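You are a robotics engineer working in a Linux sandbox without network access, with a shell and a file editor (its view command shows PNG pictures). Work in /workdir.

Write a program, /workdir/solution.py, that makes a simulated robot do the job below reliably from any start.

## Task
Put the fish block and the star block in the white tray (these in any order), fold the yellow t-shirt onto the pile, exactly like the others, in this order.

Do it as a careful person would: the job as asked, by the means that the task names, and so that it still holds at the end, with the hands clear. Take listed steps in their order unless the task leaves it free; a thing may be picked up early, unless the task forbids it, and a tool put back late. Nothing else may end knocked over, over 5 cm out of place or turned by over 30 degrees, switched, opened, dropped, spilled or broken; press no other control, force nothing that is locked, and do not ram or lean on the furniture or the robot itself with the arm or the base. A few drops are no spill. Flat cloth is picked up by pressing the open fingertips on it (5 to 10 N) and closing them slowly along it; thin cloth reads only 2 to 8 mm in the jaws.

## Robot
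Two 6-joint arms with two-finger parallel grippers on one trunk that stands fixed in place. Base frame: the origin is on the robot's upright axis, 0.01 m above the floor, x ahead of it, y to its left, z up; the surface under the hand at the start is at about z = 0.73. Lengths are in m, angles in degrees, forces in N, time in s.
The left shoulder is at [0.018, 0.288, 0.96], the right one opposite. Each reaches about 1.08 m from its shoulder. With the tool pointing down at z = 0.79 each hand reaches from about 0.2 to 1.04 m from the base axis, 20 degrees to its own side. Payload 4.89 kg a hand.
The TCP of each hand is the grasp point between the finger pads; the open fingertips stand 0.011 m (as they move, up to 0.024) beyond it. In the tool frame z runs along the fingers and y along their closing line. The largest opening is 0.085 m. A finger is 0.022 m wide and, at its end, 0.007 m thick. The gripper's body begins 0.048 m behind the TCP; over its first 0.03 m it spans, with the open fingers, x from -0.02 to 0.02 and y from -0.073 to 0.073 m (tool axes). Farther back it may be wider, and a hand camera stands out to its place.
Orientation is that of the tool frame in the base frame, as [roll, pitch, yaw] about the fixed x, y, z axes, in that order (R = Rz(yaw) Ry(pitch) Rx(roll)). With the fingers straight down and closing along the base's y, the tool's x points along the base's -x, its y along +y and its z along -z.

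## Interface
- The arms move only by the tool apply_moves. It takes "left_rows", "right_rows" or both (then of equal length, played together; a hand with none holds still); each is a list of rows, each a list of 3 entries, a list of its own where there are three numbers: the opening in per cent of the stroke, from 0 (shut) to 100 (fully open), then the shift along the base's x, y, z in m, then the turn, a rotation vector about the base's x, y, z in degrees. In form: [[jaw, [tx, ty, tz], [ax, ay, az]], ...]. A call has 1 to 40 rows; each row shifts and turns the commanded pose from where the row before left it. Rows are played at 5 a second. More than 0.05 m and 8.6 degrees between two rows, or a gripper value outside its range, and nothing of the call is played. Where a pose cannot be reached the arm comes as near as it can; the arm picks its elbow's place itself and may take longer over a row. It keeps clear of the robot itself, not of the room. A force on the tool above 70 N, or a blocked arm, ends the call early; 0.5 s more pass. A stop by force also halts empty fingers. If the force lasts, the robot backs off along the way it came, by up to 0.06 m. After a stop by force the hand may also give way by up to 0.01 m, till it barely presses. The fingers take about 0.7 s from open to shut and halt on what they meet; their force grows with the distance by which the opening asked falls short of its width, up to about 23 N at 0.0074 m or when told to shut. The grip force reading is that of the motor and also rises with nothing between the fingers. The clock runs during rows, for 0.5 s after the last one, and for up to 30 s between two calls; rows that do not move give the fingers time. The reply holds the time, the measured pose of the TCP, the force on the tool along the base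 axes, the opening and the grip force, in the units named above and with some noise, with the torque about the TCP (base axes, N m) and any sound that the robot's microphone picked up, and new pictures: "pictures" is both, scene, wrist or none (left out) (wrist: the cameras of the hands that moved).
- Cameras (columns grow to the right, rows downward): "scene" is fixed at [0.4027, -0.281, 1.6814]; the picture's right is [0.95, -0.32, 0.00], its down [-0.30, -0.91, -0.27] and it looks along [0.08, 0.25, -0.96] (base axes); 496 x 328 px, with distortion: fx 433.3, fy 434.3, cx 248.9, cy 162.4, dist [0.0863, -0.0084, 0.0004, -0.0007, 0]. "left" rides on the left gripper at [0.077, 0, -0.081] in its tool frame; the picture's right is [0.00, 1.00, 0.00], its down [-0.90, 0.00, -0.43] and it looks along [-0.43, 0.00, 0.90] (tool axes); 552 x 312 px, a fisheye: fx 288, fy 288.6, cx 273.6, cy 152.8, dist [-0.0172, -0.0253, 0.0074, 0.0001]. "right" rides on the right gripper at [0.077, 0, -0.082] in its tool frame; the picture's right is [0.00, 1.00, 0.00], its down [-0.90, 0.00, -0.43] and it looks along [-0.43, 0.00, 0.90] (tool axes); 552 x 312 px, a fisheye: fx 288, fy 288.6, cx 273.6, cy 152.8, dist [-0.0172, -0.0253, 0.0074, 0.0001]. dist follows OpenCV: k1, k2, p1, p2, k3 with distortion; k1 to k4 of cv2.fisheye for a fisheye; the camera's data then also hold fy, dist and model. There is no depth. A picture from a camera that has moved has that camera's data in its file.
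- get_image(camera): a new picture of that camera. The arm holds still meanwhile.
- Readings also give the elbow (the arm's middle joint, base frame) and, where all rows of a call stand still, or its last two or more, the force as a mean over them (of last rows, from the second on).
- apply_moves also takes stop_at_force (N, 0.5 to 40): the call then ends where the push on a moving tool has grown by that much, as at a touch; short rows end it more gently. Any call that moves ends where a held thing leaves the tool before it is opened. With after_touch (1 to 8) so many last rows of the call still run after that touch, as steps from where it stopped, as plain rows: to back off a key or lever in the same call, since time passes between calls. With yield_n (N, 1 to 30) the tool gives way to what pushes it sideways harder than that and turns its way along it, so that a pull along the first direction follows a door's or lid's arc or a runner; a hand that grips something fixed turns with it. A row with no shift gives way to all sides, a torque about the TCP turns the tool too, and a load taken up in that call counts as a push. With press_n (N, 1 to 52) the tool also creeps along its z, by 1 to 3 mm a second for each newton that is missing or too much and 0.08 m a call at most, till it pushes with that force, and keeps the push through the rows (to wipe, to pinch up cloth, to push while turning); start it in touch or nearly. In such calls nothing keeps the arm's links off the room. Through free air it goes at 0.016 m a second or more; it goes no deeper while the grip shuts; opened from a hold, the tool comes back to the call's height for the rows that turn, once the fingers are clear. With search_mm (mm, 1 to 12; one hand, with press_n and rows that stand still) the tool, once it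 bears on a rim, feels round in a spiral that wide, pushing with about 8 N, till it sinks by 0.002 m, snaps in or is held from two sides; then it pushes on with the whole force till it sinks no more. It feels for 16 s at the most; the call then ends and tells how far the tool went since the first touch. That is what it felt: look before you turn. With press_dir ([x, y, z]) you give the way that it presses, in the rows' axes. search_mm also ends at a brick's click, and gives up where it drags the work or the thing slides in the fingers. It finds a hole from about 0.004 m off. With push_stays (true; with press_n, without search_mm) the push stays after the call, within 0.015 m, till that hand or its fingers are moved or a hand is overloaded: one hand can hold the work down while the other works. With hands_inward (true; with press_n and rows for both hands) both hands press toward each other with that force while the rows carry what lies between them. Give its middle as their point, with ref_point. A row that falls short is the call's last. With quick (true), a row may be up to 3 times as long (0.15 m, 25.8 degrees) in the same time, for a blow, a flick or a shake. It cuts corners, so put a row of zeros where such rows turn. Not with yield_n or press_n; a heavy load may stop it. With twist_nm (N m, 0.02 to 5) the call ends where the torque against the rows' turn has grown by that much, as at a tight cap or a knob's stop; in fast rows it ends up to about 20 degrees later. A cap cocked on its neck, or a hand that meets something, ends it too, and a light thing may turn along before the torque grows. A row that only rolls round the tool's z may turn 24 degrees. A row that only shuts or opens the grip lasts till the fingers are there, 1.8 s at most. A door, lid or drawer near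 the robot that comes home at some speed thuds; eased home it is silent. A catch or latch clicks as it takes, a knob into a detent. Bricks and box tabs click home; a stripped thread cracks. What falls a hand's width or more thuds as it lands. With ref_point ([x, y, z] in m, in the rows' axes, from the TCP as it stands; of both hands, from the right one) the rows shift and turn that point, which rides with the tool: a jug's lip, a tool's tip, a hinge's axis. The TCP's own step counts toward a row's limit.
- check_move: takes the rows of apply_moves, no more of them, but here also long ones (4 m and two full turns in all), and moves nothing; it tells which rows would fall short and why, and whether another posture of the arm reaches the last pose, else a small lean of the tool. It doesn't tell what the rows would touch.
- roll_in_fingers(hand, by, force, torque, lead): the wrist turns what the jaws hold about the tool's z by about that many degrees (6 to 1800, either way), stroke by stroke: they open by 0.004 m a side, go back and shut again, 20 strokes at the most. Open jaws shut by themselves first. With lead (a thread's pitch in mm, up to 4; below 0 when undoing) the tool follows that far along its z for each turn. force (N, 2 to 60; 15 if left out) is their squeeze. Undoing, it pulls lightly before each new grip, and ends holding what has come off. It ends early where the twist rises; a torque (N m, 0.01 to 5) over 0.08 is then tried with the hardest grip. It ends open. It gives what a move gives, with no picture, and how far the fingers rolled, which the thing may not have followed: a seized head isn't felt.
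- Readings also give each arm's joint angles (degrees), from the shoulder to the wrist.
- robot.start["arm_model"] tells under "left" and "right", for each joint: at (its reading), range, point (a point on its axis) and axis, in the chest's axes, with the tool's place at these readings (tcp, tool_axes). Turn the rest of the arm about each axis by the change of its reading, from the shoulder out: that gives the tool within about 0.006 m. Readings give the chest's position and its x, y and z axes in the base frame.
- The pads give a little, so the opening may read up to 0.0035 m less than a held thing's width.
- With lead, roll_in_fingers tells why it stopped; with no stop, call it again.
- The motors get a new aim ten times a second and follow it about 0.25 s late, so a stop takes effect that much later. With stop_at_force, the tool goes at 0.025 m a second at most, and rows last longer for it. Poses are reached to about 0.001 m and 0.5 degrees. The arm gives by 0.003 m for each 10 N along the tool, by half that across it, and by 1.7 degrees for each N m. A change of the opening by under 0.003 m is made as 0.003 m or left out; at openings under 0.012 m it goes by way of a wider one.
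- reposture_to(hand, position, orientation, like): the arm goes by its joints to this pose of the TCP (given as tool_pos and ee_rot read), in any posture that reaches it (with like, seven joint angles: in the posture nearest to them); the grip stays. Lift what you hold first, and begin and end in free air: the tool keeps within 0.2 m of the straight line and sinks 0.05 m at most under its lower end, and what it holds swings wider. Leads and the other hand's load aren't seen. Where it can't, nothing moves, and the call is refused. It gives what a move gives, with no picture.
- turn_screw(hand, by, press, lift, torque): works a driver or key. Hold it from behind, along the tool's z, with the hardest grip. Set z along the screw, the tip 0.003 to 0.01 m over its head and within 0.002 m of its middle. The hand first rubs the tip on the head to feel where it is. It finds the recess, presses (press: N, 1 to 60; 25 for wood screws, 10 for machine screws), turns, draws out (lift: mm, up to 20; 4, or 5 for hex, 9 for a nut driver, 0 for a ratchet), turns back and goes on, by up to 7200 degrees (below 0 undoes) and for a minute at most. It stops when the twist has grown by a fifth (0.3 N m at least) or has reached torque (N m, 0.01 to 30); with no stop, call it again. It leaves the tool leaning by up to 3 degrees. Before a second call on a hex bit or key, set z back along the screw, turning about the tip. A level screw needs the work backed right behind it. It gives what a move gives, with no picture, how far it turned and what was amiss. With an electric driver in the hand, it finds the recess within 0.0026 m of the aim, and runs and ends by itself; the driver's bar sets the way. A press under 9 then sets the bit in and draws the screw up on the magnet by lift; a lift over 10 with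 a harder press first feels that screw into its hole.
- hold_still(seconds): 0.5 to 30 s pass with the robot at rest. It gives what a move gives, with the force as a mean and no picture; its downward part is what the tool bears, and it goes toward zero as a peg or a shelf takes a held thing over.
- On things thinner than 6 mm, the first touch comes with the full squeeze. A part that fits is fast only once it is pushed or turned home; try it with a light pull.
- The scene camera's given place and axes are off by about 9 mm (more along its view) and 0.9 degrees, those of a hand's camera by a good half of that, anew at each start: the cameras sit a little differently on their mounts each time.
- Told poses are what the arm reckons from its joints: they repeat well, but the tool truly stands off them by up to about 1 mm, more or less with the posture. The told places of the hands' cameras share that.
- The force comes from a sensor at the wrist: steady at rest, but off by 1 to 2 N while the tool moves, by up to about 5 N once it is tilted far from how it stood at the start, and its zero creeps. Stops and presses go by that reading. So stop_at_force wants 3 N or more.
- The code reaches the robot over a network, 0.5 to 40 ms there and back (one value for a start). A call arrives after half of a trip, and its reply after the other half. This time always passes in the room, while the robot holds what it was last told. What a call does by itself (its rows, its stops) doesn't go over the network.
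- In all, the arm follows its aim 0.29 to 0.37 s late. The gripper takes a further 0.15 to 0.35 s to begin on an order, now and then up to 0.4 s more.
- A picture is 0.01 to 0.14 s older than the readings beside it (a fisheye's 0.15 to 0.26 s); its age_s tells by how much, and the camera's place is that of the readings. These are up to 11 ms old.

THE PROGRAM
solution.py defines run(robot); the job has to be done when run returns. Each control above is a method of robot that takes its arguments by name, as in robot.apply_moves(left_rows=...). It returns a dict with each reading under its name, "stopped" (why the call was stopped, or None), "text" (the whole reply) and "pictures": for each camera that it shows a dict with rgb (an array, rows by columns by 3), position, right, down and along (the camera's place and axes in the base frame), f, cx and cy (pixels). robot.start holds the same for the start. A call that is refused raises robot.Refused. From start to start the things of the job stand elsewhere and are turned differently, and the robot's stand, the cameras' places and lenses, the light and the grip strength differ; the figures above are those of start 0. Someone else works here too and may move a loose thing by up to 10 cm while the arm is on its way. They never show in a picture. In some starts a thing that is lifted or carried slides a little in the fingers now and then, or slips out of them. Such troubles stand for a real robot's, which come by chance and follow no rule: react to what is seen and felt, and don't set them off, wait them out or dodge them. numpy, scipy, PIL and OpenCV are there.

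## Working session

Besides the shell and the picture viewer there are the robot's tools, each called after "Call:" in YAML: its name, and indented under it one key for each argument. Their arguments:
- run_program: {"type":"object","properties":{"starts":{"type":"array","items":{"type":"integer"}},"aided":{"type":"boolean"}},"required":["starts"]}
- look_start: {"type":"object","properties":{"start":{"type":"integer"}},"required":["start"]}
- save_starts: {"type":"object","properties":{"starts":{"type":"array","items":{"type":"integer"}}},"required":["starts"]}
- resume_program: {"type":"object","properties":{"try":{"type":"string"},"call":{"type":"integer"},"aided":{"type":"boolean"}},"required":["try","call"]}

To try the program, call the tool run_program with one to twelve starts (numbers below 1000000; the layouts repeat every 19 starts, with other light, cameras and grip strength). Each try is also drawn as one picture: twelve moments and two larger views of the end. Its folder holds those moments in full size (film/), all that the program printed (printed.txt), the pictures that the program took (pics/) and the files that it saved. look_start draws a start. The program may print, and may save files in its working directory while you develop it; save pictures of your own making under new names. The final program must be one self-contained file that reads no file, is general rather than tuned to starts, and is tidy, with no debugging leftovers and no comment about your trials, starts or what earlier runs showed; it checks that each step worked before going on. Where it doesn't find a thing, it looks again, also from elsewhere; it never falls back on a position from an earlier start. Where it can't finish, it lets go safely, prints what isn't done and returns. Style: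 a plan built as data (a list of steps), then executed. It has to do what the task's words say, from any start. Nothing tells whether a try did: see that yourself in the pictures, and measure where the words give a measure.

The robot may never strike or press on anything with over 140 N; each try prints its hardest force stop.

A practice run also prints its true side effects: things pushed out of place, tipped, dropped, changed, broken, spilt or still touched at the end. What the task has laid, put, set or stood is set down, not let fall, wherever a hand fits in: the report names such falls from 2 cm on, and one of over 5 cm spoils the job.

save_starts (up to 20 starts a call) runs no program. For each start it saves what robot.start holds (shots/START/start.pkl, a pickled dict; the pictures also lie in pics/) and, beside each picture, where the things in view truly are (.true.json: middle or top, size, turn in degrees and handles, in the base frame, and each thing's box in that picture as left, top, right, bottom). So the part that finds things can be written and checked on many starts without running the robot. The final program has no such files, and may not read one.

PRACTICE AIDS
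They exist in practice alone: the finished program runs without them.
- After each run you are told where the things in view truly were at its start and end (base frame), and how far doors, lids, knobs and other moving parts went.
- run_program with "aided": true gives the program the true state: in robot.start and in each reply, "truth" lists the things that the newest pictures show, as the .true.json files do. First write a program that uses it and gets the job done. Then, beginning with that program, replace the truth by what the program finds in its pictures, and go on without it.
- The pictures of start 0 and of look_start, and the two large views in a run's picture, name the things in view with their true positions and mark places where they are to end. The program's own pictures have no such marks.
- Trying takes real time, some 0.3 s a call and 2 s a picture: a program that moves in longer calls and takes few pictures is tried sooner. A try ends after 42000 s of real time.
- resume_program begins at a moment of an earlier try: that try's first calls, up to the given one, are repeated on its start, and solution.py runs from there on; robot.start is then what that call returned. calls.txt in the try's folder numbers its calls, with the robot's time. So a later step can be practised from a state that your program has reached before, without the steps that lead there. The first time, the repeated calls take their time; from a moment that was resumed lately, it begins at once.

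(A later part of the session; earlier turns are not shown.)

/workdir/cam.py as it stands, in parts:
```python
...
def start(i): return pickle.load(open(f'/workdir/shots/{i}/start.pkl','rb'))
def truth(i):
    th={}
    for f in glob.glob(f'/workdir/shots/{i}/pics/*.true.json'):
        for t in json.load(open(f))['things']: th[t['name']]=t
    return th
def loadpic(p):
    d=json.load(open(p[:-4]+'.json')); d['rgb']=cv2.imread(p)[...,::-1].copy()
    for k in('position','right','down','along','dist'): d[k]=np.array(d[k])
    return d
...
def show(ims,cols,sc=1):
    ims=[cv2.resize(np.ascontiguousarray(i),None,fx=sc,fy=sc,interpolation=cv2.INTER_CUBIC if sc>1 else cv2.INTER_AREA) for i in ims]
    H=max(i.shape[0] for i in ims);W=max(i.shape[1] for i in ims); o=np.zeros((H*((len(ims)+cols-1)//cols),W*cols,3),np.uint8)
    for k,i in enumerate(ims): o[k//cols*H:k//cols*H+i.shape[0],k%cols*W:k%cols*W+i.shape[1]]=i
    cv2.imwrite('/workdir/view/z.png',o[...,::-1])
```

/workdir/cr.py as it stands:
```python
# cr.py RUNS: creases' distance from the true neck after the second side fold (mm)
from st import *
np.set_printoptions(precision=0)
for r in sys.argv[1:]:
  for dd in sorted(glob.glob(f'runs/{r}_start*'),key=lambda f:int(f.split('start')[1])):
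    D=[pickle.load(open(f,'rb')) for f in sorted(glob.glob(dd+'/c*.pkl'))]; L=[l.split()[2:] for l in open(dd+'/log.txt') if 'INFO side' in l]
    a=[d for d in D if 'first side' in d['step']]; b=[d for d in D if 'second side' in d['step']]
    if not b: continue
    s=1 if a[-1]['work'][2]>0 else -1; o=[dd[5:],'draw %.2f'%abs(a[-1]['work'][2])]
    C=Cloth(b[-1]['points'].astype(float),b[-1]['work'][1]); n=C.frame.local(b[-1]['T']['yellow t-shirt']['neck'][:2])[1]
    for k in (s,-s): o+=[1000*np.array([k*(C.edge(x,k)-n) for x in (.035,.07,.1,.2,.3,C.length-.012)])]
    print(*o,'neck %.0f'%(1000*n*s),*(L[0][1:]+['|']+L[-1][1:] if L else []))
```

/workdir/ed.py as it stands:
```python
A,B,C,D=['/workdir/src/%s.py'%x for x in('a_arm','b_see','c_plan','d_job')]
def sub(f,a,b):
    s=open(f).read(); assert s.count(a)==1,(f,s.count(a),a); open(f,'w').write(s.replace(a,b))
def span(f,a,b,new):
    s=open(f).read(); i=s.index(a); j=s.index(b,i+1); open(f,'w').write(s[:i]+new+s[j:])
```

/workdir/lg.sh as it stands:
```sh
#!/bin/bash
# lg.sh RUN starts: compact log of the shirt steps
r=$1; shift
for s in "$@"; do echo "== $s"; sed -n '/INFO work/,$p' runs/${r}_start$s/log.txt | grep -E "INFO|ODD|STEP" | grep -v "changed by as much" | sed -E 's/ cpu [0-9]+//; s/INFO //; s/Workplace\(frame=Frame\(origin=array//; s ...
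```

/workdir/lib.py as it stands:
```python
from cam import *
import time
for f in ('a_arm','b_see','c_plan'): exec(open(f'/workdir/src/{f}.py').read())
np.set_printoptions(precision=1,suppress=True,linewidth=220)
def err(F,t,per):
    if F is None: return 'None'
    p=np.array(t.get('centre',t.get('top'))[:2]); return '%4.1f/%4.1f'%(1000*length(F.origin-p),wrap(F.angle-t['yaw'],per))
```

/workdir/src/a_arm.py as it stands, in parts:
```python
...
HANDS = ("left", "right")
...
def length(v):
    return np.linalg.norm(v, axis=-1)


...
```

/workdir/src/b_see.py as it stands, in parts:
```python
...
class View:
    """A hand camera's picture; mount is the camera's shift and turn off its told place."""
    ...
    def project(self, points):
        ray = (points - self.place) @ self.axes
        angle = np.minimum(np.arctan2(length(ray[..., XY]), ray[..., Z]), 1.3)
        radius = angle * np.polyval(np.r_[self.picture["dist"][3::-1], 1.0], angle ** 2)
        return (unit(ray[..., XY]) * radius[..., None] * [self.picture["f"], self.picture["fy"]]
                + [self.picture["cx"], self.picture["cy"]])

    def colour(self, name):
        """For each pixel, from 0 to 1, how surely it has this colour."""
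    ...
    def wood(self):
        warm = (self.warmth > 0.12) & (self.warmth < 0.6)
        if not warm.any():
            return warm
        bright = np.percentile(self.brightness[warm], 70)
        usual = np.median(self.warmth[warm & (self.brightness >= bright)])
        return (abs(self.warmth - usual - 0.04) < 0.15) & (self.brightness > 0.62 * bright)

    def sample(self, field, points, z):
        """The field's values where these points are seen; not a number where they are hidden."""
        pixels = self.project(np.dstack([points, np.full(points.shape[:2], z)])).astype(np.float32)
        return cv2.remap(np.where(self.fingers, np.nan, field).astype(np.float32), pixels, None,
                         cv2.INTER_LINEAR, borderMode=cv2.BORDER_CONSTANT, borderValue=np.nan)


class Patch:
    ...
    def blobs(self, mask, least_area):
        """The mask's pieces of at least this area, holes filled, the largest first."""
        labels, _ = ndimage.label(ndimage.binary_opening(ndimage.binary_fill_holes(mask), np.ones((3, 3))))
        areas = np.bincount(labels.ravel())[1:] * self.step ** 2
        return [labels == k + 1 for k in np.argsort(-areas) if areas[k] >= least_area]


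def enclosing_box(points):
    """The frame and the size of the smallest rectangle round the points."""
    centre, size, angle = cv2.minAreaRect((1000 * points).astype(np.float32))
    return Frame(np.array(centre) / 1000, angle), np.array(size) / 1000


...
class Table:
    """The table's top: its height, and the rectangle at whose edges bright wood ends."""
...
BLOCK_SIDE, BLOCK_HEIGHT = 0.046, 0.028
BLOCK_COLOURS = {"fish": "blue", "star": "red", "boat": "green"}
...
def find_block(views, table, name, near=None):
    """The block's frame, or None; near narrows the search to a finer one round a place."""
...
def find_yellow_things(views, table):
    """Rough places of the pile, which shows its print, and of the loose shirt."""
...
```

Call:
run_program:
  starts: [0,2,4,5,6,7,10,12,14,16,18,22]
  aided: true

```text
start 0: the program ran to its end; ended at 324 s after 172 calls; force stops 0; side effects: none; picture: runs/026_start0/film.png
truly, at the start (base frame, m): fish block middle [0.74, -0.067, 0.744], turned 130.0 degrees; white tray top [0.607, -0.126, 0.734], turned 135.0 degrees; star block middle [0.65, 0.019, 0.744], turned 164.0 degrees; yellow t-shirt middle [0.457, -0.282, 0.764], its own corners (two of the hem, then the upper outer ends) [[0.508, -0.194, 0.734], [0.437, -0.253, 0.732], [0.357, -0.274, 0.734], [0.546, -0.331, 0.731]], the middle of its top edge [0.413, -0.376, 0.741], 23% lying open; boat block middle [0.551, -0.119, 0.748], turned 135.0 degrees; print block tray middle [0.607, -0.126, 0.736], turned 135.0 degrees
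truly, at the end (base frame, m): fish block middle [0.66, -0.133, 0.748], turned 135.0 degrees; white tray top [0.607, -0.125, 0.734], turned 135.0 degrees; star block middle [0.6, -0.071, 0.748], turned 135.0 degrees; yellow t-shirt middle [1.026, -0.504, 0.787], its own corners (two of the hem, then the upper outer ends) [[0.968, -0.563, 0.785], [0.939, -0.469, 0.785], [0.988, -0.459, 0.785], [0.988, -0.51, 0.782]], the middle of its top edge [0.93, -0.53, 0.776], 31% lying open; boat block middle [0.55, -0.118, 0.748], turned 135.0 degrees

start 2: the program ran to its end; ended at 319 s after 175 calls; force stops 0; side effects: none; picture: runs/026_start2/film.png
truly, at the start (base frame, m): fish block middle [0.757, 0.219, 0.747], turned 148.0 degrees; white tray top [0.675, 0.117, 0.737], turned 146.0 degrees; star block middle [0.67, 0.276, 0.747], turned 137.0 degrees; yellow t-shirt middle [0.511, -0.034, 0.766], its own corners (two of the hem, then the upper outer ends) [[0.517, 0.068, 0.736], [0.48, -0.017, 0.734], [0.419, -0.072, 0.737], [0.612, -0.038, 0.734]], the middle of its top edge [0.514, -0.137, 0.743], 23% lying open; boat block middle [0.618, 0.114, 0.751], turned 146.0 degrees; print block tray middle [0.675, 0.117, 0.738], turned 146.0 degrees
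truly, at the end (base frame, m): fish block middle [0.73, 0.119, 0.751], turned 146.0 degrees; white tray top [0.676, 0.116, 0.737], turned 146.0 degrees; star block middle [0.659, 0.167, 0.751], turned 146.0 degrees; yellow t-shirt middle [1.191, -0.018, 0.789], its own corners (two of the hem, then the upper outer ends) [[1.206, -0.097, 0.786], [1.131, -0.064, 0.785], [1.121, -0.034, 0.79], [1.236, -0.031, 0.79]], the middle of its top edge [1.166, -0.119, 0.776], 31% lying open

start 4: the program ran to its end; ended at 382 s after 200 calls; force stops 0; side effects: none; picture: runs/026_start4/film.png
truly, at the start (base frame, m): fish block middle [0.638, 0.094, 0.745], turned -116.0 degrees; white tray top [0.757, 0.036, 0.735], turned -120.0 degrees; star block middle [0.586, 0.017, 0.745], turned -107.0 degrees; yellow t-shirt middle [0.875, -0.159, 0.765], its own corners (two of the hem, then the upper outer ends) [[0.779, -0.125, 0.734], [0.85, -0.184, 0.732], [0.886, -0.258, 0.735], [0.907, -0.062, 0.732]], the middle of its top edge [0.975, -0.184, 0.742], 23% lying open; boat block middle [0.764, -0.02, 0.749], turned -120.0 degrees; print block tray middle [0.757, 0.036, 0.737], turned -120.0 degrees
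truly, at the end (base frame, m): fish block middle [0.75, 0.09, 0.749], turned -121.0 degrees; white tray top [0.758, 0.037, 0.735], turned -121.0 degrees; star block middle [0.707, 0.018, 0.749], turned -121.0 degrees; yellow t-shirt middle [0.625, -0.088, 0.715], its own corners (two of the hem, then the upper outer ends) [[0.709, -0.093, 0.744], [0.671, -0.145, 0.66], [0.577, -0.132, 0.552], [0.665, -0.102, 0.739]], the middle of its top edge [0.671, -0.16, 0.746], 24% lying open
Not done: lay the shirt on the pile: the hands cannot get at the shirt.

start 5: the program ran to its end; ended at 303 s after 159 calls; force stops 0; side effects: none; picture: runs/026_start5/film.png
truly, at the start (base frame, m): fish block middle [0.512, 0.181, 0.746], turned 179.0 degrees; white tray top [0.47, 0.035, 0.736], turned -179.0 degrees; star block middle [0.383, 0.163, 0.746], turned 156.0 degrees; yellow t-shirt middle [0.469, -0.171, 0.765], its own corners (two of the hem, then the upper outer ends) [[0.438, -0.074, 0.735], [0.434, -0.166, 0.733], [0.397, -0.24, 0.736], [0.565, -0.137, 0.733]], the middle of its top edge [0.51, -0.266, 0.742], 23% lying open
truly, at the end (base frame, m): fish block middle [0.515, 0.069, 0.75], turned -179.0 degrees; white tray top [0.473, 0.035, 0.736], turned -179.0 degrees; star block middle [0.428, 0.067, 0.75], turned -180.0 degrees; yellow t-shirt middle [1.015, 0.097, 0.788], its own corners (two of the hem, then the upper outer ends) [[1.088, 0.036, 0.784], [1.015, 0.02, 0.785], [0.992, 0.055, 0.785], [1.022, 0.086, 0.781]], the middle of its top edge [1.047, 0.006, 0.778], 30% lying open

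start 6: the program ran to its end; ended at 326 s after 174 calls; force stops 0; side effects: none; picture: runs/026_start6/film.png
truly, at the start (base frame, m): fish block middle [0.58, -0.216, 0.756], turned 171.0 degrees; white tray top [0.569, -0.343, 0.746], turned -174.0 degrees; star block middle [0.495, -0.207, 0.756], turned -165.0 degrees; yellow t-shirt middle [0.528, -0.561, 0.776], its own corners (two of the hem, then the upper outer ends) [[0.494, -0.465, 0.745], [0.493, -0.557, 0.743], [0.457, -0.632, 0.746], [0.623, -0.526, 0.743]], the middle of its top edge [0.57, -0.655, 0.753], 23% lying open; boat block middle [0.527, -0.383, 0.76], turned -174.0 degrees; print block tray middle [0.569, -0.343, 0.747], turned -174.0 degrees
truly, at the end (base frame, m): fish block middle [0.606, -0.3, 0.76], turned -174.0 degrees; white tray top [0.566, -0.335, 0.746], turned -174.0 degrees; star block middle [0.518, -0.306, 0.76], turned -174.0 degrees; yellow t-shirt middle [1.092, -0.219, 0.799], its own corners (two of the hem, then the upper outer ends) [[1.159, -0.27, 0.796], [1.101, -0.308, 0.796], [1.067, -0.278, 0.797], [1.119, -0.193, 0.797]], the middle of its top edge [1.163, -0.286, 0.79], 30% lying open; boat block middle [0.525, -0.375, 0.76], turned -174.0 degrees; print block tray middle [0.566, -0.335, 0.747], turned -174.0 degrees

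start 7: the program ran to its end; ended at 315 s after 174 calls; force stops 0; side effects: none; picture: runs/026_start7/film.png
truly, at the start (base frame, m): fish block middle [0.732, -0.076, 0.756], turned 124.0 degrees; white tray top [0.617, -0.139, 0.746], turned 133.0 degrees; star block middle [0.688, 0.019, 0.756], turned 106.0 degrees; yellow t-shirt middle [0.474, -0.278, 0.776], its own corners (two of the hem, then the upper outer ends) [[0.523, -0.189, 0.745], [0.453, -0.249, 0.743], [0.374, -0.271, 0.746], [0.563, -0.326, 0.743]], the middle of its top edge [0.431, -0.372, 0.753], 23% lying open; boat block middle [0.561, -0.129, 0.76], turned 133.0 degrees; print block tray middle [0.617, -0.139, 0.747], turned 133.0 degrees
truly, at the end (base frame, m): fish block middle [0.671, -0.151, 0.76], turned 131.0 degrees; white tray top [0.617, -0.14, 0.746], turned 132.0 degrees; star block middle [0.613, -0.087, 0.76], turned 131.0 degrees; yellow t-shirt middle [1.029, -0.616, 0.799], its own corners (two of the hem, then the upper outer ends) [[1.01, -0.702, 0.797], [0.937, -0.64, 0.799], [1.001, -0.583, 0.797], [1.031, -0.655, 0.792]], the middle of its top edge [0.955, -0.681, 0.788], 30% lying open; boat block middle [0.561, -0.129, 0.76], turned 132.0 degrees; print block tray middle [0.617, -0.14, 0.747], turned 132.0 degrees

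start 10: the program ran to its end; ended at 339 s after 173 calls; force stops 0; side effects: none; picture: runs/026_start10/film.png
truly, at the start (base frame, m): fish block middle [0.653, -0.021, 0.747], turned -105.0 degrees; white tray top [0.753, -0.115, 0.737], turned -130.0 degrees; star block middle [0.602, -0.105, 0.747], turned -134.0 degrees; yellow t-shirt middle [0.841, -0.331, 0.767], its own corners (two of the hem, then the upper outer ends) [[0.752, -0.281, 0.736], [0.812, -0.351, 0.734], [0.835, -0.43, 0.737], [0.888, -0.241, 0.734]], the middle of its top edge [0.935, -0.373, 0.744], 23% lying open; print block tray middle [0.753, -0.115, 0.739], turned -130.0 degrees; boat block middle [0.75, -0.172, 0.751], turned -130.0 degrees
truly, at the end (base frame, m): fish block middle [0.751, -0.063, 0.751], turned -131.0 degrees; white tray top [0.748, -0.118, 0.737], turned -131.0 degrees; star block middle [0.696, -0.128, 0.751], turned -131.0 degrees; yellow t-shirt middle [1.102, 0.323, 0.79], its own corners (two of the hem, then the upper outer ends) [[1.19, 0.295, 0.787], [1.117, 0.221, 0.792], [1.088, 0.287, 0.783], [1.103, 0.35, 0.791]], the middle of its top edge [1.179, 0.267, 0.785], 30% lying open

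start 12: the program ran to its end; ended at 276 s after 156 calls; force stops 0; side effects: none; picture: runs/026_start12/film.png
truly, at the start (base frame, m): fish block middle [0.6, 0.067, 0.761], turned -141.0 degrees; white tray top [0.649, -0.052, 0.751], turned -138.0 degrees; star block middle [0.514, 0.017, 0.761], turned -158.0 degrees; yellow t-shirt middle [0.711, -0.271, 0.781], its own corners (two of the hem, then the upper outer ends) [[0.62, -0.225, 0.751], [0.683, -0.293, 0.749], [0.709, -0.37, 0.751], [0.754, -0.179, 0.748]], the middle of its top edge [0.807, -0.308, 0.758], 23% lying open; boat block middle [0.638, -0.108, 0.765], turned -138.0 degrees; print block tray middle [0.649, -0.052, 0.753], turned -138.0 degrees
truly, at the end (base frame, m): fish block middle [0.661, 0.01, 0.765], turned -139.0 degrees; white tray top [0.648, -0.053, 0.751], turned -138.0 degrees; star block middle [0.592, -0.06, 0.765], turned -137.0 degrees; yellow t-shirt middle [1.052, 0.32, 0.805], its own corners (two of the hem, then the upper outer ends) [[1.144, 0.305, 0.801], [1.082, 0.242, 0.802], [1.018, 0.27, 0.802], [1.093, 0.34, 0.8]], the middle of its top edge [1.108, 0.239, 0.794], 30% lying open

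start 14: the program ran to its end; ended at 23 s after 28 calls; force stops 0; side effects: none; picture: runs/026_start14/film.png
truly, at the start (base frame, m): fish block middle [0.768, -0.018, 0.746], turned 139.0 degrees; white tray top [0.653, -0.089, 0.736], turned 130.0 degrees; star block middle [0.729, 0.045, 0.746], turned 136.0 degrees; yellow t-shirt middle [0.492, -0.224, 0.766], its own corners (two of the hem, then the upper outer ends) [[0.546, -0.138, 0.736], [0.473, -0.194, 0.734], [0.393, -0.213, 0.736], [0.579, -0.276, 0.733]], the middle of its top edge [0.445, -0.316, 0.743], 23% lying open; boat block middle [0.597, -0.077, 0.75], turned 130.0 degrees; print block tray middle [0.653, -0.089, 0.738], turned 130.0 degrees
truly, at the end (base frame, m): fish block middle [0.768, -0.018, 0.746], turned 139.0 degrees; white tray top [0.653, -0.089, 0.736], turned 130.0 degrees; star block middle [0.729, 0.045, 0.746], turned 136.0 degrees; yellow t-shirt middle [0.492, -0.224, 0.766], its own corners (two of the hem, then the upper outer ends) [[0.546, -0.138, 0.736], [0.473, -0.194, 0.734], [0.393, -0.213, 0.736], [0.579, -0.276, 0.733]], the middle of its top edge [0.445, -0.316, 0.743], 23% lying open
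Not done: look over the table: the blocks and the shirts are not all to be seen.
Not done: feel the table's height.
Not done: calibrate the hand cameras.
Not done: note where the trays stand.
Not done: put the fish block in the white tray.
Not done: put the star block in the white tray.
Not done: make room for folding.
Not done: spread the shirt.
Not done: lay the shirt flat.
Not done: slide the shirt within easy reach.
Not done: fold the first side in.
Not done: fold the second side in.
Not done: fold the shirt across.
Not done: slide the pile near.
Not done: lay the shirt on the pile.

start 16: the program ran to its end; ended at 314 s after 165 calls; force stops 0; side effects: none; picture: runs/026_start16/film.png
truly, at the start (base frame, m): fish block middle [0.701, -0.001, 0.762], turned 117.0 degrees; white tray top [0.586, -0.071, 0.753], turned 132.0 degrees; star block middle [0.649, 0.058, 0.762], turned 140.0 degrees; yellow t-shirt middle [0.452, -0.237, 0.782], its own corners (two of the hem, then the upper outer ends) [[0.5, -0.148, 0.752], [0.431, -0.209, 0.75], [0.352, -0.232, 0.752], [0.542, -0.284, 0.749]], the middle of its top edge [0.411, -0.332, 0.759], 23% lying open; boat block middle [0.53, -0.061, 0.766], turned 132.0 degrees; print block tray middle [0.586, -0.071, 0.754], turned 132.0 degrees
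truly, at the end (base frame, m): fish block middle [0.637, -0.078, 0.766], turned 131.0 degrees; white tray top [0.586, -0.068, 0.753], turned 132.0 degrees; star block middle [0.578, -0.014, 0.766], turned 132.0 degrees; yellow t-shirt middle [1.011, -0.522, 0.805], its own corners (two of the hem, then the upper outer ends) [[0.973, -0.609, 0.802], [0.925, -0.54, 0.805], [0.955, -0.518, 0.802], [1.033, -0.554, 0.809]], the middle of its top edge [0.943, -0.588, 0.795], 29% lying open

start 18: the program ran to its end; ended at 293 s after 157 calls; force stops 0; side effects: none; picture: runs/026_start18/film.png
truly, at the start (base frame, m): fish block middle [0.699, -0.028, 0.763], turned 143.0 degrees; white tray top [0.571, -0.066, 0.753], turned 133.0 degrees; star block middle [0.634, 0.042, 0.763], turned 135.0 degrees; yellow t-shirt middle [0.448, -0.243, 0.783], its own corners (two of the hem, then the upper outer ends) [[0.495, -0.152, 0.752], [0.426, -0.214, 0.75], [0.348, -0.239, 0.753], [0.538, -0.288, 0.75]], the middle of its top edge [0.408, -0.338, 0.76], 23% lying open; boat block middle [0.515, -0.058, 0.767], turned 133.0 degrees; print block tray middle [0.571, -0.066, 0.755], turned 133.0 degrees
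truly, at the end (base frame, m): fish block middle [0.627, -0.072, 0.767], turned 133.0 degrees; white tray top [0.574, -0.065, 0.753], turned 133.0 degrees; star block middle [0.568, -0.009, 0.767], turned 134.0 degrees; yellow t-shirt middle [0.959, -0.538, 0.806], its own corners (two of the hem, then the upper outer ends) [[0.971, -0.633, 0.804], [0.896, -0.59, 0.804], [0.936, -0.576, 0.799], [0.989, -0.575, 0.808]], the middle of its top edge [0.898, -0.617, 0.796], 31% lying open

start 22: the program ran to its end; ended at 146 s after 90 calls; force stops 0; side effects: none; picture: runs/026_start22/film.png
truly, at the start (base frame, m): fish block middle [0.528, -0.237, 0.746], turned 159.0 degrees; white tray top [0.453, -0.369, 0.737], turned 173.0 degrees; star block middle [0.44, -0.234, 0.746], turned 173.0 degrees; yellow t-shirt middle [0.382, -0.554, 0.766], its own corners (two of the hem, then the upper outer ends) [[0.371, -0.453, 0.736], [0.349, -0.542, 0.734], [0.297, -0.607, 0.737], [0.483, -0.541, 0.734]], the middle of its top edge [0.402, -0.655, 0.743], 23% lying open; boat block middle [0.405, -0.398, 0.75], turned 173.0 degrees; print block tray middle [0.453, -0.369, 0.738], turned 173.0 degrees
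truly, at the end (base frame, m): fish block middle [0.502, -0.339, 0.75], turned 172.0 degrees; white tray top [0.455, -0.368, 0.737], turned 172.0 degrees; star block middle [0.417, -0.328, 0.75], turned 172.0 degrees; yellow t-shirt middle [0.37, -0.498, 0.758], its own corners (two of the hem, then the upper outer ends) [[0.311, -0.462, 0.737], [0.343, -0.545, 0.734], [0.417, -0.59, 0.75], [0.353, -0.383, 0.746]], the middle of its top edge [0.462, -0.467, 0.742], 22% lying open; boat block middle [0.406, -0.397, 0.75], turned 172.0 degrees; print block tray middle [0.455, -0.368, 0.738], turned 172.0 degrees
Not done: spread the shirt: an arm was held up on its way.
Not done: lay the shirt flat.
Not done: slide the shirt within easy reach.
Not done: fold the first side in.
Not done: fold the second side in.
Not done: fold the shirt across.
Not done: slide the pile near.
Not done: lay the shirt on the pile.
```

```bash
cd /workdir
./lg.sh 026 4 22; python cr.py 026;  python st.py 026 0 2 5 6 7 10 12 16 18 -k 'across|on the pile' -r 0.0013 -H 0.15 -c 6; cp view/z.png view/y.png; python st.py 026 4 22 -k 'spread|flat|side|reach|across' -r 0.0022 -H 0.26 -c 6
```

```text
== 4
work ([.48, .24]), angle=(-3.0)), draw=-.08)
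  [spread shirt];pinch l .024@21 r .027@15;flat L .263 A .083 [.446 .391 .293 .293 .176 .176] ang 1.1
  [lay shirt flat];pinch l .044@0 r .041@1;flat L .372 A .112 [.175 .314 .367 .292 .292 .289] ang .8
  [slide shirt within easy reach];pinch l .036@0 r .02@0;flat L .373 A .112 [.171 .322 .397 .292 .287 .281] ang -.7
  [fold first side in];pinch l .@0 r .02@0;flat L .372 A .111 [.174 .313 .387 .289 .285 .28 ] ang -.6;pinch l .@0 r .027@0;flat L .373 A .106 [.17  .311 .35  .281 .283 .281] ang -2.9;pinch l .012@0 r .032@0;flat L .379 A .099 [.168 .299 .321 .258 .261 .271] ang -5.5;pinch l .02@0 r .02@1;flat L .375 A .089 [.142 .25  .299 .235 .231 .233] ang -1.1
  [fold second side in];pinch l .02@0 r .024@1;flat L .374 A .067 [.163 .178 .178 .185 .19  .185] ang -.3
  [fold shirt across];pinch l .024@26 r .@26;flat L .374 A .066 [.155 .168 .17  .181 .188 .185] ang .9;pinch l .027@26 r .@26;flat L .373 A .064 [.149 .157 .163 .177 .187 .185] ang 1.7;pinch l .027@29 r .02@26
== 22
work ([ .76, -.16]), angle=(-18.0)), draw=-.08)
  [spread shirt];pinch r .031@0;ODD ['left hand out of reach, approached as far as arm can: row 9 (row 9: arm would meet other arm; short by .035 m and 1.0 degrees)']
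026_start0 draw 0.08 [81. 82. 82. 81. 80. 79.] [93. 92. 91. 91. 88. 89.] neck 5
026_start2 draw 0.00 [90. 90. 89. 90. 88. 83.] [93. 93. 92. 91. 91. 89.] neck 1
026_start4 draw 0.08 [82. 81. 81. 84. 90. 90.] [ 96.  97.  96. 101. 100.  93.] neck 8
026_start5 draw 0.00 [95. 98. 97. 95. 95. 94.] [85. 85. 84. 85. 82. 78.] neck -6
026_start6 draw 0.00 [93. 96. 96. 97. 95. 92.] [82. 83. 83. 82. 83. 82.] neck -7
026_start7 draw 0.08 [73. 80. 80. 79. 76. 77.] [102. 101.  98.  98.  97.  92.] neck 10
026_start10 draw 0.00 [91. 92. 92. 90. 90. 89.] [80. 85. 87. 88. 85. 79.] neck -2
026_start12 draw 0.00 [83. 84. 83. 83. 82. 79.] [96. 97. 97. 96. 95. 90.] neck 6
026_start16 draw 0.00 [89. 90. 90. 90. 89. 87.] [79. 78. 78. 77. 77. 78.] neck -6
026_start18 draw 0.00 [81. 81. 82. 81. 81. 79.] [100.  98.  96.  94.  97.  93.] neck 7
```

View /workdir/view/y.png

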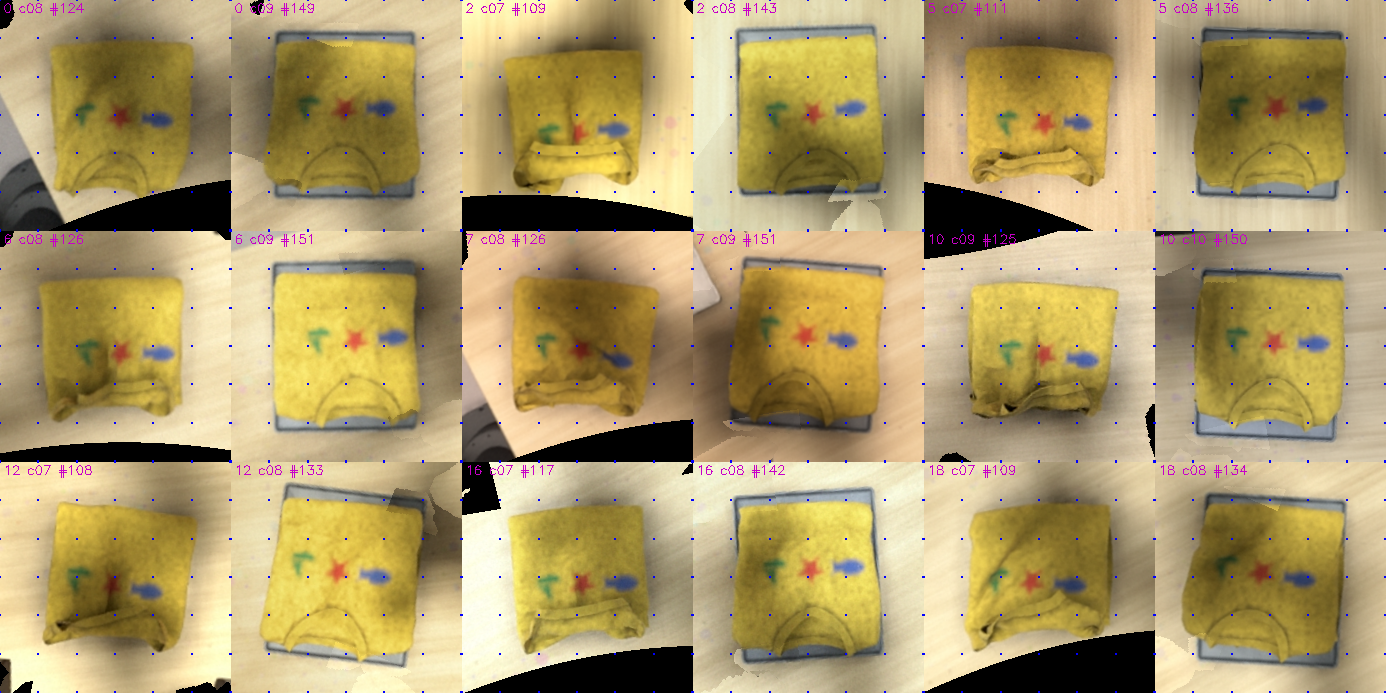

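View /workdir/view/z.png

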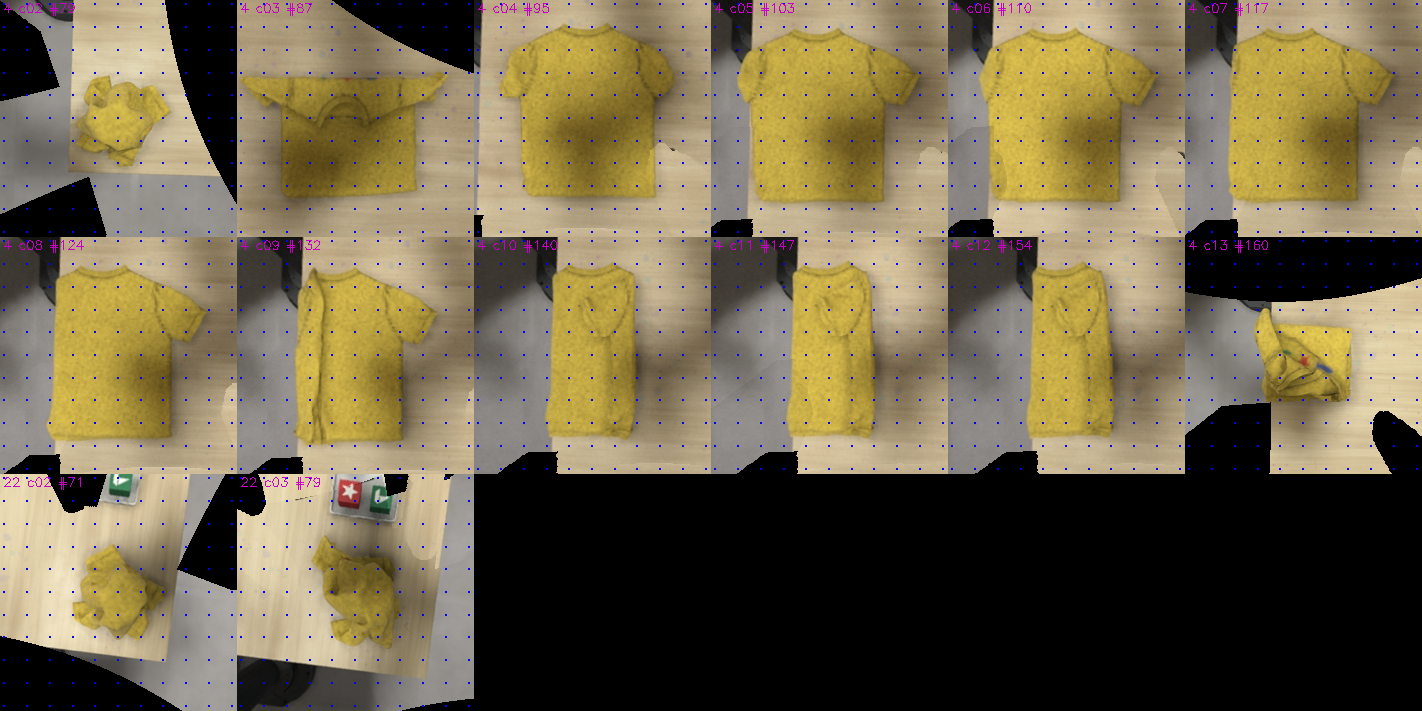

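```bash
cd /workdir && tail -12 runs/026_start22/log.txt | cut -c1-200 | head -3;  sed -n '/STEP spread/,/STEP slide/p' runs/026_start22/log.txt | cut -c1-150; cat > t9.py <<'E'
from st import *
np.set_printoptions(precision=3)
fs=[f for f in sorted(glob.glob(sys.argv[1]+'/pics/*.png')) if '/000_' not in f][:18]
V=[View(loadpic(f),np.zeros(6)) for f in fs]
for k in range(0,len(V),6):
    v=V[k:k+6]; tb=Table(v,.74); print(tb.normals[0],tb.offsets,{n:find_block(v,tb,n) for n in BLOCK_COLOURS},find_yellow_things(v,tb))
ims=[]
for v in V[:6]:
    im=v.picture['rgb'].copy(); m=v.colour('yellow')>.5; im[m^ndimage.binary_erosion(m)]=(255,0,255); ims.append(im)
    w=v.wood(); print('wood',np.median(v.red[w]).round(2),np.median(v.blue[w]).round(2),w.mean().round(2),'all',np.percentile(v.blue,[2,30,50,70]))
show(ims,3,.8)
E
python t9.py runs/026_start14
```

```text
STEP slide the white tray back cpu 14
#81 t=128.9 real 2 quick l [0.451 0.4   0.954] F [0.1, -0.1, -0.1] w 0.0401 r [ 0.715 -0.488  0.934] F [-0.3, -0.6, -0.3] w 0.0852
#82 picture right
STEP spread the shirt cpu 14
#70 t=110.1 real 1 quick l [0.45  0.399 0.95 ] F [0.3, -0.3, 0.6] w 0.0559 r [ 0.435 -0.569  1.053] F [1.1, -0.8, -0.3] w 0.0852
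#71 picture right
#72 t=112.4 real 3 quick l [0.45  0.399 0.95 ] F [0.4, -0.3, 0.4] w 0.0559 r [ 0.485 -0.543  0.759] F [0.6, -0.1, 0.4] w 0.0384
#73 t=114.6 real 17 press_n r [ 0.485 -0.543  0.758] F [-0.4, 0.8, 7.5] w 0.0031
INFO pinch r w 0.0031 tilt 0
#74 t=117.2 real 26 r [ 0.541 -0.433  0.761] F [0.7, -1.0, 0.6] w 0.0031
#75 t=119.5 real 17 r [ 0.541 -0.433  0.81 ] F [-0.3, 0.2, -0.1] w 0.0293
#76 t=121.5 real 1 quick l [0.45  0.399 0.95 ] F [0.6, 0.3, -0.2] w 0.0559 r [ 0.452 -0.509  1.043] F [-0.3, -0.4, -0.2] w 0.0852
#77 picture right
#78 t=123.2 real 1 quick l [0.45  0.399 0.95 ] F [0.5, -0.3, -0.1] w 0.0559 r [ 0.491 -0.498  1.064] F [0.6, -0.3, 0.4] w 0.0852
#79 picture right
#80 t=125.8 real 2 quick l [ 0.33  -0.434  0.883] F [0.7, 3.5, 1.4] w 0.0401 r [ 0.542 -0.439  0.887] F [0.1, 0.0, -0.1] w 0.0427
ODD ['left hand out of reach, approached as far as the arm can: row 9 (row 9: the arm would meet the other arm; short by 0.035 m and 1.0 degrees)']
STEP slide the pile back cpu 14
[-0.819 -0.574] [-0.968  0.252  0.164 -1.432] {'fish': None, 'star': Frame(origin=array([0.724, 0.054]), angle=45.0), 'boat': Frame(origin=array([ 0.593, -0.065]), angle=90.0)} [array([ 0.992, -0.478]), array([ 0.497, -0.203])]
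[-0.819 -0.574] [-0.968  0.252  0.164 -1.428] {'fish': None, 'star': Frame(origin=array([0.72, 0.05]), angle=45.0), 'boat': Frame(origin=array([ 0.599, -0.074]), angle=45.0)} [array([ 0.992, -0.479]), array([ 0.497, -0.205])]
[-0.819 -0.574] [-0.968  0.26   0.16  -1.436] {'fish': None, 'star': Frame(origin=array([0.723, 0.06 ]), angle=45.0), 'boat': Frame(origin=array([ 0.588, -0.062]), angle=90.0)} [array([ 0.991, -0.476]), array([ 0.497, -0.202])]
wood 0.08 -0.17 0.36 all [-0.456 -0.151 -0.082 -0.066]
wood 0.11 -0.23 0.27 all [-0.773 -0.183 -0.103 -0.085]
wood 0.08 -0.22 0.33 all [-0.51  -0.169 -0.084 -0.069]
wood 0.13 -0.25 0.44 all [-0.806 -0.248 -0.179 -0.09 ]
wood 0.08 -0.17 0.29 all [-0.488 -0.142 -0.075 -0.061]
wood 0.14 -0.26 0.26 all [-0.802 -0.258 -0.12  -0.075]
```

View /workdir/view/z.png

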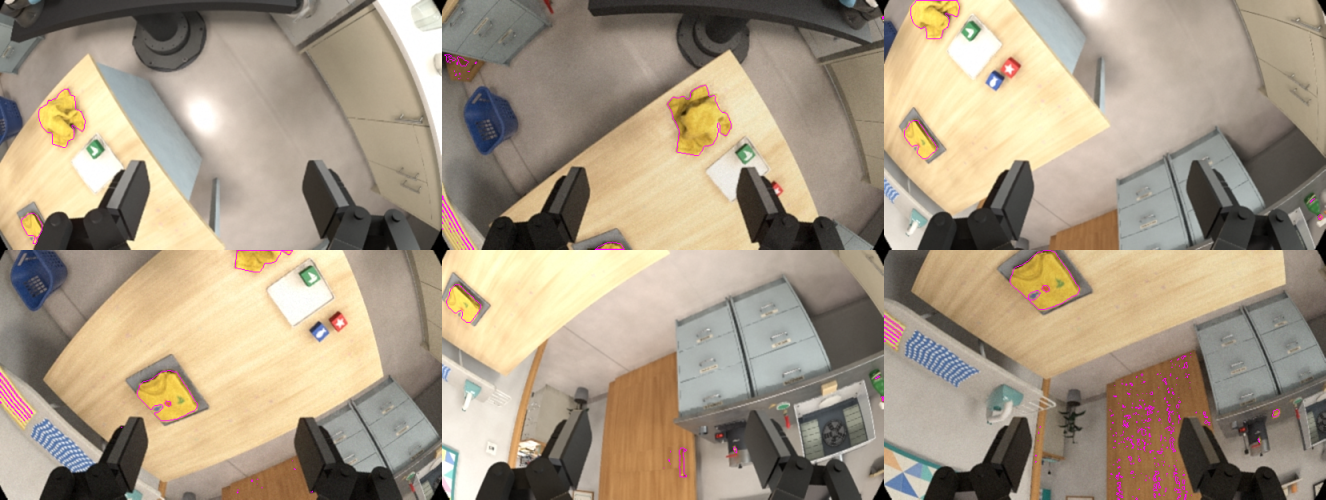

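```bash
cd /workdir && cat > t10.py <<'E'
from st import *
np.set_printoptions(precision=2)
fs=[f for f in sorted(glob.glob('runs/026_start14/pics/*.png')) if '/000_' not in f][:18]
V=[View(loadpic(f),np.zeros(6)) for f in fs]; ims=[]; tb=Table(V[:6],.74)
for v in (V[2],V[3],V[8],V[9]):
    u,w=v.project(np.array([.768,-.018,.755])).round().astype(int); sl=np.s_[w-22:w+22,u-22:u+22]
    s=v.colour('blue'); solid = ndimage.binary_erosion(ndimage.binary_fill_holes(ndimage.binary_closing(s > 0.3, iterations=4)))
    ims+=[v.picture['rgb'][sl],np.dstack([(255*x[sl]).astype('u1') for x in (s,s,solid)])]
    m=v.blue[sl]>.1; print(m.sum(),np.percentile(v.blue[sl][m],[20,50,80]),np.percentile(v.red[sl][m],[20,50,80]))
    top, foot = [v.sample(np.maximum(s, solid), tb.patch.points, .74 + up) > 0.5 for up in (BLOCK_HEIGHT + 0.001, 0.005)]
    print([(b.sum()*25,enclosing_box(tb.patch.points[b])[1]*100) for b in tb.patch.blobs(top&foot&(length(tb.patch.points-[.768,-.018])<.1),0.0001)])
show(ims,8,4)
E
python t10.py
```

```text
275 [0.2  0.36 0.44] [-0.2  -0.13 -0.03]
[]
276 [0.16 0.3  0.41] [-0.18 -0.1  -0.03]
[(np.int64(650), array([2.5, 2. ]))]
323 [0.2  0.35 0.43] [-0.21 -0.13 -0.04]
[]
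310 [0.19 0.33 0.42] [-0.19 -0.12 -0.04]
[]
```

View /workdir/view/z.png

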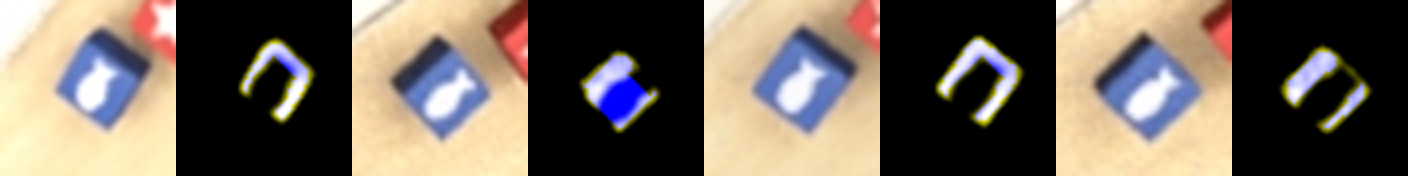

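```bash
cd /workdir && ls shots | wc -l; cat > t11.py <<'E'
from st import *
np.set_printoptions(precision=2)
R={}; 
for i in sorted(int(x.split('/')[-1]) for x in glob.glob('shots/*')):
    S=start(i); T=truth(i)
    for h in HANDS:
        v=View(S['pictures'][h],np.zeros(6)); w=v.wood()
        if w.mean()<.05: continue
        wood=np.array([np.median(v.red[w]),np.median(v.blue[w]),np.median(v.brightness[w])]); R.setdefault('wood',[]).append(np.r_[wood,wood,i])
        for n,key,r in(('fish block',v.blue-v.red,.021),('star block',v.red,.021),('boat block',-v.red,.021),('yellow t-shirt',None,.05)):
            if n not in T: continue
            c=np.array(T[n]['centre'])+[0,0,.014]; p=v.project(c); rad=288*r/length(c-v.place)
            if not(rad<p[0]<552-rad and rad<p[1]<312-rad): continue
            m=length(np.moveaxis(np.indices(w.shape),0,-1)-p[::-1])<rad
            if v.fingers[m].any(): continue
            if key is not None: m&=key>np.percentile(key[m],65); x=[np.median(v.red[m]),np.median(v.blue[m])]
            else: x=[np.median(v.red[m]),np.percentile(v.blue[m],90)]
            R.setdefault(n,[]).append(np.r_[x,np.median(v.brightness[m]),wood,i])
for n,a in R.items():
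    a=np.array(a); q=[0,3,50,97,100]; print(n,len(a),'red',np.percentile(a[:,0],q),'blue',np.percentile(a[:,1],q),'bright',np.percentile(a[:,2],q).round())
    print('   rel',np.percentile(a[:,0]-a[:,3],q),np.percentile(a[:,1]-a[:,4],q),a[[a[:,1].argmin(),a[:,1].argmax()],-1])
E
python t11.py
```

```text
59
wood 117 red [0.   0.01 0.07 0.14 0.18] blue [-0.32 -0.28 -0.21 -0.14 -0.09] bright [153. 171. 218. 247. 258.]
   rel [0. 0. 0. 0. 0.] [0. 0. 0. 0. 0.] [ 2. 60.]
star block 98 red [0.44 0.55 0.9  1.07 1.18] blue [-0.23 -0.16 -0.04  0.05  0.08] bright [ 38.  45.  88. 130. 146.]
   rel [0.37 0.48 0.82 1.   1.06] [0.   0.04 0.18 0.21 0.22] [12. 55.]
boat block 76 red [-0.82 -0.77 -0.64 -0.48 -0.38] blue [-0.48 -0.44 -0.34 -0.27 -0.22] bright [ 86. 115. 161. 189. 231.]
   rel [-0.86 -0.83 -0.72 -0.56 -0.44] [-0.21 -0.19 -0.14 -0.08 -0.02] [ 2. 56.]
yellow t-shirt 52 red [0.   0.08 0.13 0.18 0.2 ] blue [-0.82 -0.8  -0.71 -0.64 -0.57] bright [142. 144. 190. 236. 259.]
   rel [-0.    0.03  0.05  0.09  0.1 ] [-0.6  -0.57 -0.51 -0.45 -0.43] [ 2. 46.]
fish block 81 red [-0.41 -0.4  -0.32 -0.2  -0.14] blue [0.26 0.36 0.48 0.55 0.57] bright [ 66.  87. 118. 149. 166.]
   rel [-0.48 -0.46 -0.4  -0.28 -0.21] [0.5  0.54 0.69 0.74 0.75] [79. 10.]
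```

Call:
save_starts:
  starts: [300,301,302,303,304,305,306,307,308,309,310,311,312,313,314,315,316,317,318,319]

```text
shots/300: start.pkl, pics/000_scene.true.json, pics/000_right.true.json, pics/000_left.true.json
shots/301: start.pkl, pics/000_scene.true.json, pics/000_right.true.json, pics/000_left.true.json
shots/302: start.pkl, pics/000_scene.true.json, pics/000_right.true.json, pics/000_left.true.json
shots/303: start.pkl, pics/000_scene.true.json, pics/000_right.true.json, pics/000_left.true.json
shots/304: start.pkl, pics/000_scene.true.json, pics/000_right.true.json, pics/000_left.true.json
shots/305: start.pkl, pics/000_scene.true.json, pics/000_right.true.json, pics/000_left.true.json
shots/306: start.pkl, pics/000_scene.true.json, pics/000_right.true.json, pics/000_left.true.json
shots/307: start.pkl, pics/000_scene.true.json, pics/000_right.true.json, pics/000_left.true.json
shots/308: start.pkl, pics/000_scene.true.json, pics/000_right.true.json, pics/000_left.true.json
shots/309: start.pkl, pics/000_scene.true.json, pics/000_right.true.json, pics/000_left.true.json
shots/310: start.pkl, pics/000_scene.true.json, pics/000_right.true.json, pics/000_left.true.json
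shots/311: start.pkl, pics/000_scene.true.json, pics/000_right.true.json, pics/000_left.true.json
shots/312: start.pkl, pics/000_scene.true.json, pics/000_right.true.json, pics/000_left.true.json
shots/313: start.pkl, pics/000_scene.true.json, pics/000_right.true.json, pics/000_left.true.json
shots/314: start.pkl, pics/000_scene.true.json, pics/000_right.true.json, pics/000_left.true.json
shots/315: start.pkl, pics/000_scene.true.json, pics/000_right.true.json, pics/000_left.true.json
shots/316: start.pkl, pics/000_scene.true.json, pics/000_right.true.json, pics/000_left.true.json
shots/317: start.pkl, pics/000_scene.true.json, pics/000_right.true.json, pics/000_left.true.json
shots/318: start.pkl, pics/000_scene.true.json, pics/000_right.true.json, pics/000_left.true.json
shots/319: start.pkl, pics/000_scene.true.json, pics/000_right.true.json, pics/000_left.true.json
```

```bash
cd /workdir && python t11.py | grep -A1 -E "wood|yellow"; cat > t12.py <<'E'
from st import *
L=[]
for i in sorted(int(x.split('/')[-1]) for x in glob.glob('shots/*')):
    for h in HANDS:
        v=View(start(i)['pictures'][h],np.zeros(6)); w=v.wood()
        if (v.colour('yellow')>.5).sum()>1500: L.append((np.median(v.blue[w]),(v.picture['rgb'][...,1]>250).mean(),i,v))
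L.sort(key=lambda x:x[0]); P=L[:2]+L[-3:]; L.sort(key=lambda x:x[1]); P+=L[-4:]; ims=[]
for b,s,i,v in P:
    im=v.picture['rgb'].copy(); m=v.colour('yellow')>.5; im[m^ndimage.binary_erosion(m)]=(255,0,255); cv2.putText(im,'%d %.2f'%(i,b),(5,300),0,.8,(0,255,0),2); ims.append(im)
show(ims,3,.7)
E
python t12.py
```

```text
wood 156 red [0.   0.02 0.08 0.13 0.18] blue [-0.32 -0.27 -0.21 -0.14 -0.09] bright [153. 176. 217. 247. 258.]
   rel [0. 0. 0. 0. 0.] [0. 0. 0. 0. 0.] [ 2. 60.]
--
yellow t-shirt 64 red [0.   0.08 0.13 0.18 0.2 ] blue [-0.82 -0.8  -0.71 -0.63 -0.57] bright [136. 143. 186. 236. 259.]
   rel [-0.    0.03  0.05  0.09  0.1 ] [-0.6  -0.57 -0.51 -0.45 -0.4 ] [ 2. 46.]
```

View /workdir/view/z.png

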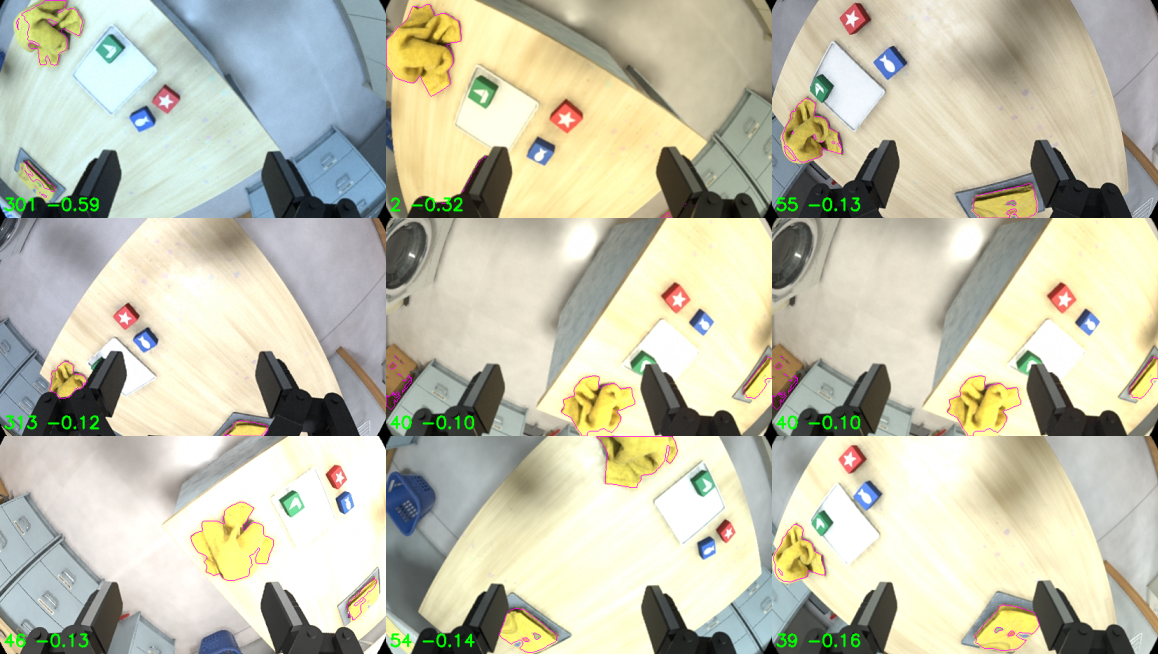

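Call:
save_starts:
  starts: [320,321,322,323,324,325,326,327,328,329,330,331,332,333,334,335,336,337,338,339]

```text
shots/320: start.pkl, pics/000_scene.true.json, pics/000_right.true.json, pics/000_left.true.json
shots/321: start.pkl, pics/000_scene.true.json, pics/000_right.true.json, pics/000_left.true.json
shots/322: start.pkl, pics/000_scene.true.json, pics/000_right.true.json, pics/000_left.true.json
shots/323: start.pkl, pics/000_scene.true.json, pics/000_right.true.json, pics/000_left.true.json
shots/324: start.pkl, pics/000_scene.true.json, pics/000_right.true.json, pics/000_left.true.json
shots/325: start.pkl, pics/000_scene.true.json, pics/000_right.true.json, pics/000_left.true.json
shots/326: start.pkl, pics/000_scene.true.json, pics/000_right.true.json, pics/000_left.true.json
shots/327: start.pkl, pics/000_scene.true.json, pics/000_right.true.json, pics/000_left.true.json
shots/328: start.pkl, pics/000_scene.true.json, pics/000_right.true.json, pics/000_left.true.json
shots/329: start.pkl, pics/000_scene.true.json, pics/000_right.true.json, pics/000_left.true.json
shots/330: start.pkl, pics/000_scene.true.json, pics/000_right.true.json, pics/000_left.true.json
shots/331: start.pkl, pics/000_scene.true.json, pics/000_right.true.json, pics/000_left.true.json
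shots/332: start.pkl, pics/000_scene.true.json, pics/000_right.true.json, pics/000_left.true.json
shots/333: start.pkl, pics/000_scene.true.json, pics/000_right.true.json, pics/000_left.true.json
shots/334: start.pkl, pics/000_scene.true.json, pics/000_right.true.json, pics/000_left.true.json
shots/335: start.pkl, pics/000_scene.true.json, pics/000_right.true.json, pics/000_left.true.json
shots/336: start.pkl, pics/000_scene.true.json, pics/000_right.true.json, pics/000_left.true.json
shots/337: start.pkl, pics/000_scene.true.json, pics/000_right.true.json, pics/000_left.true.json
shots/338: start.pkl, pics/000_scene.true.json, pics/000_right.true.json, pics/000_left.true.json
shots/339: start.pkl, pics/000_scene.true.json, pics/000_right.true.json, pics/000_left.true.json
```

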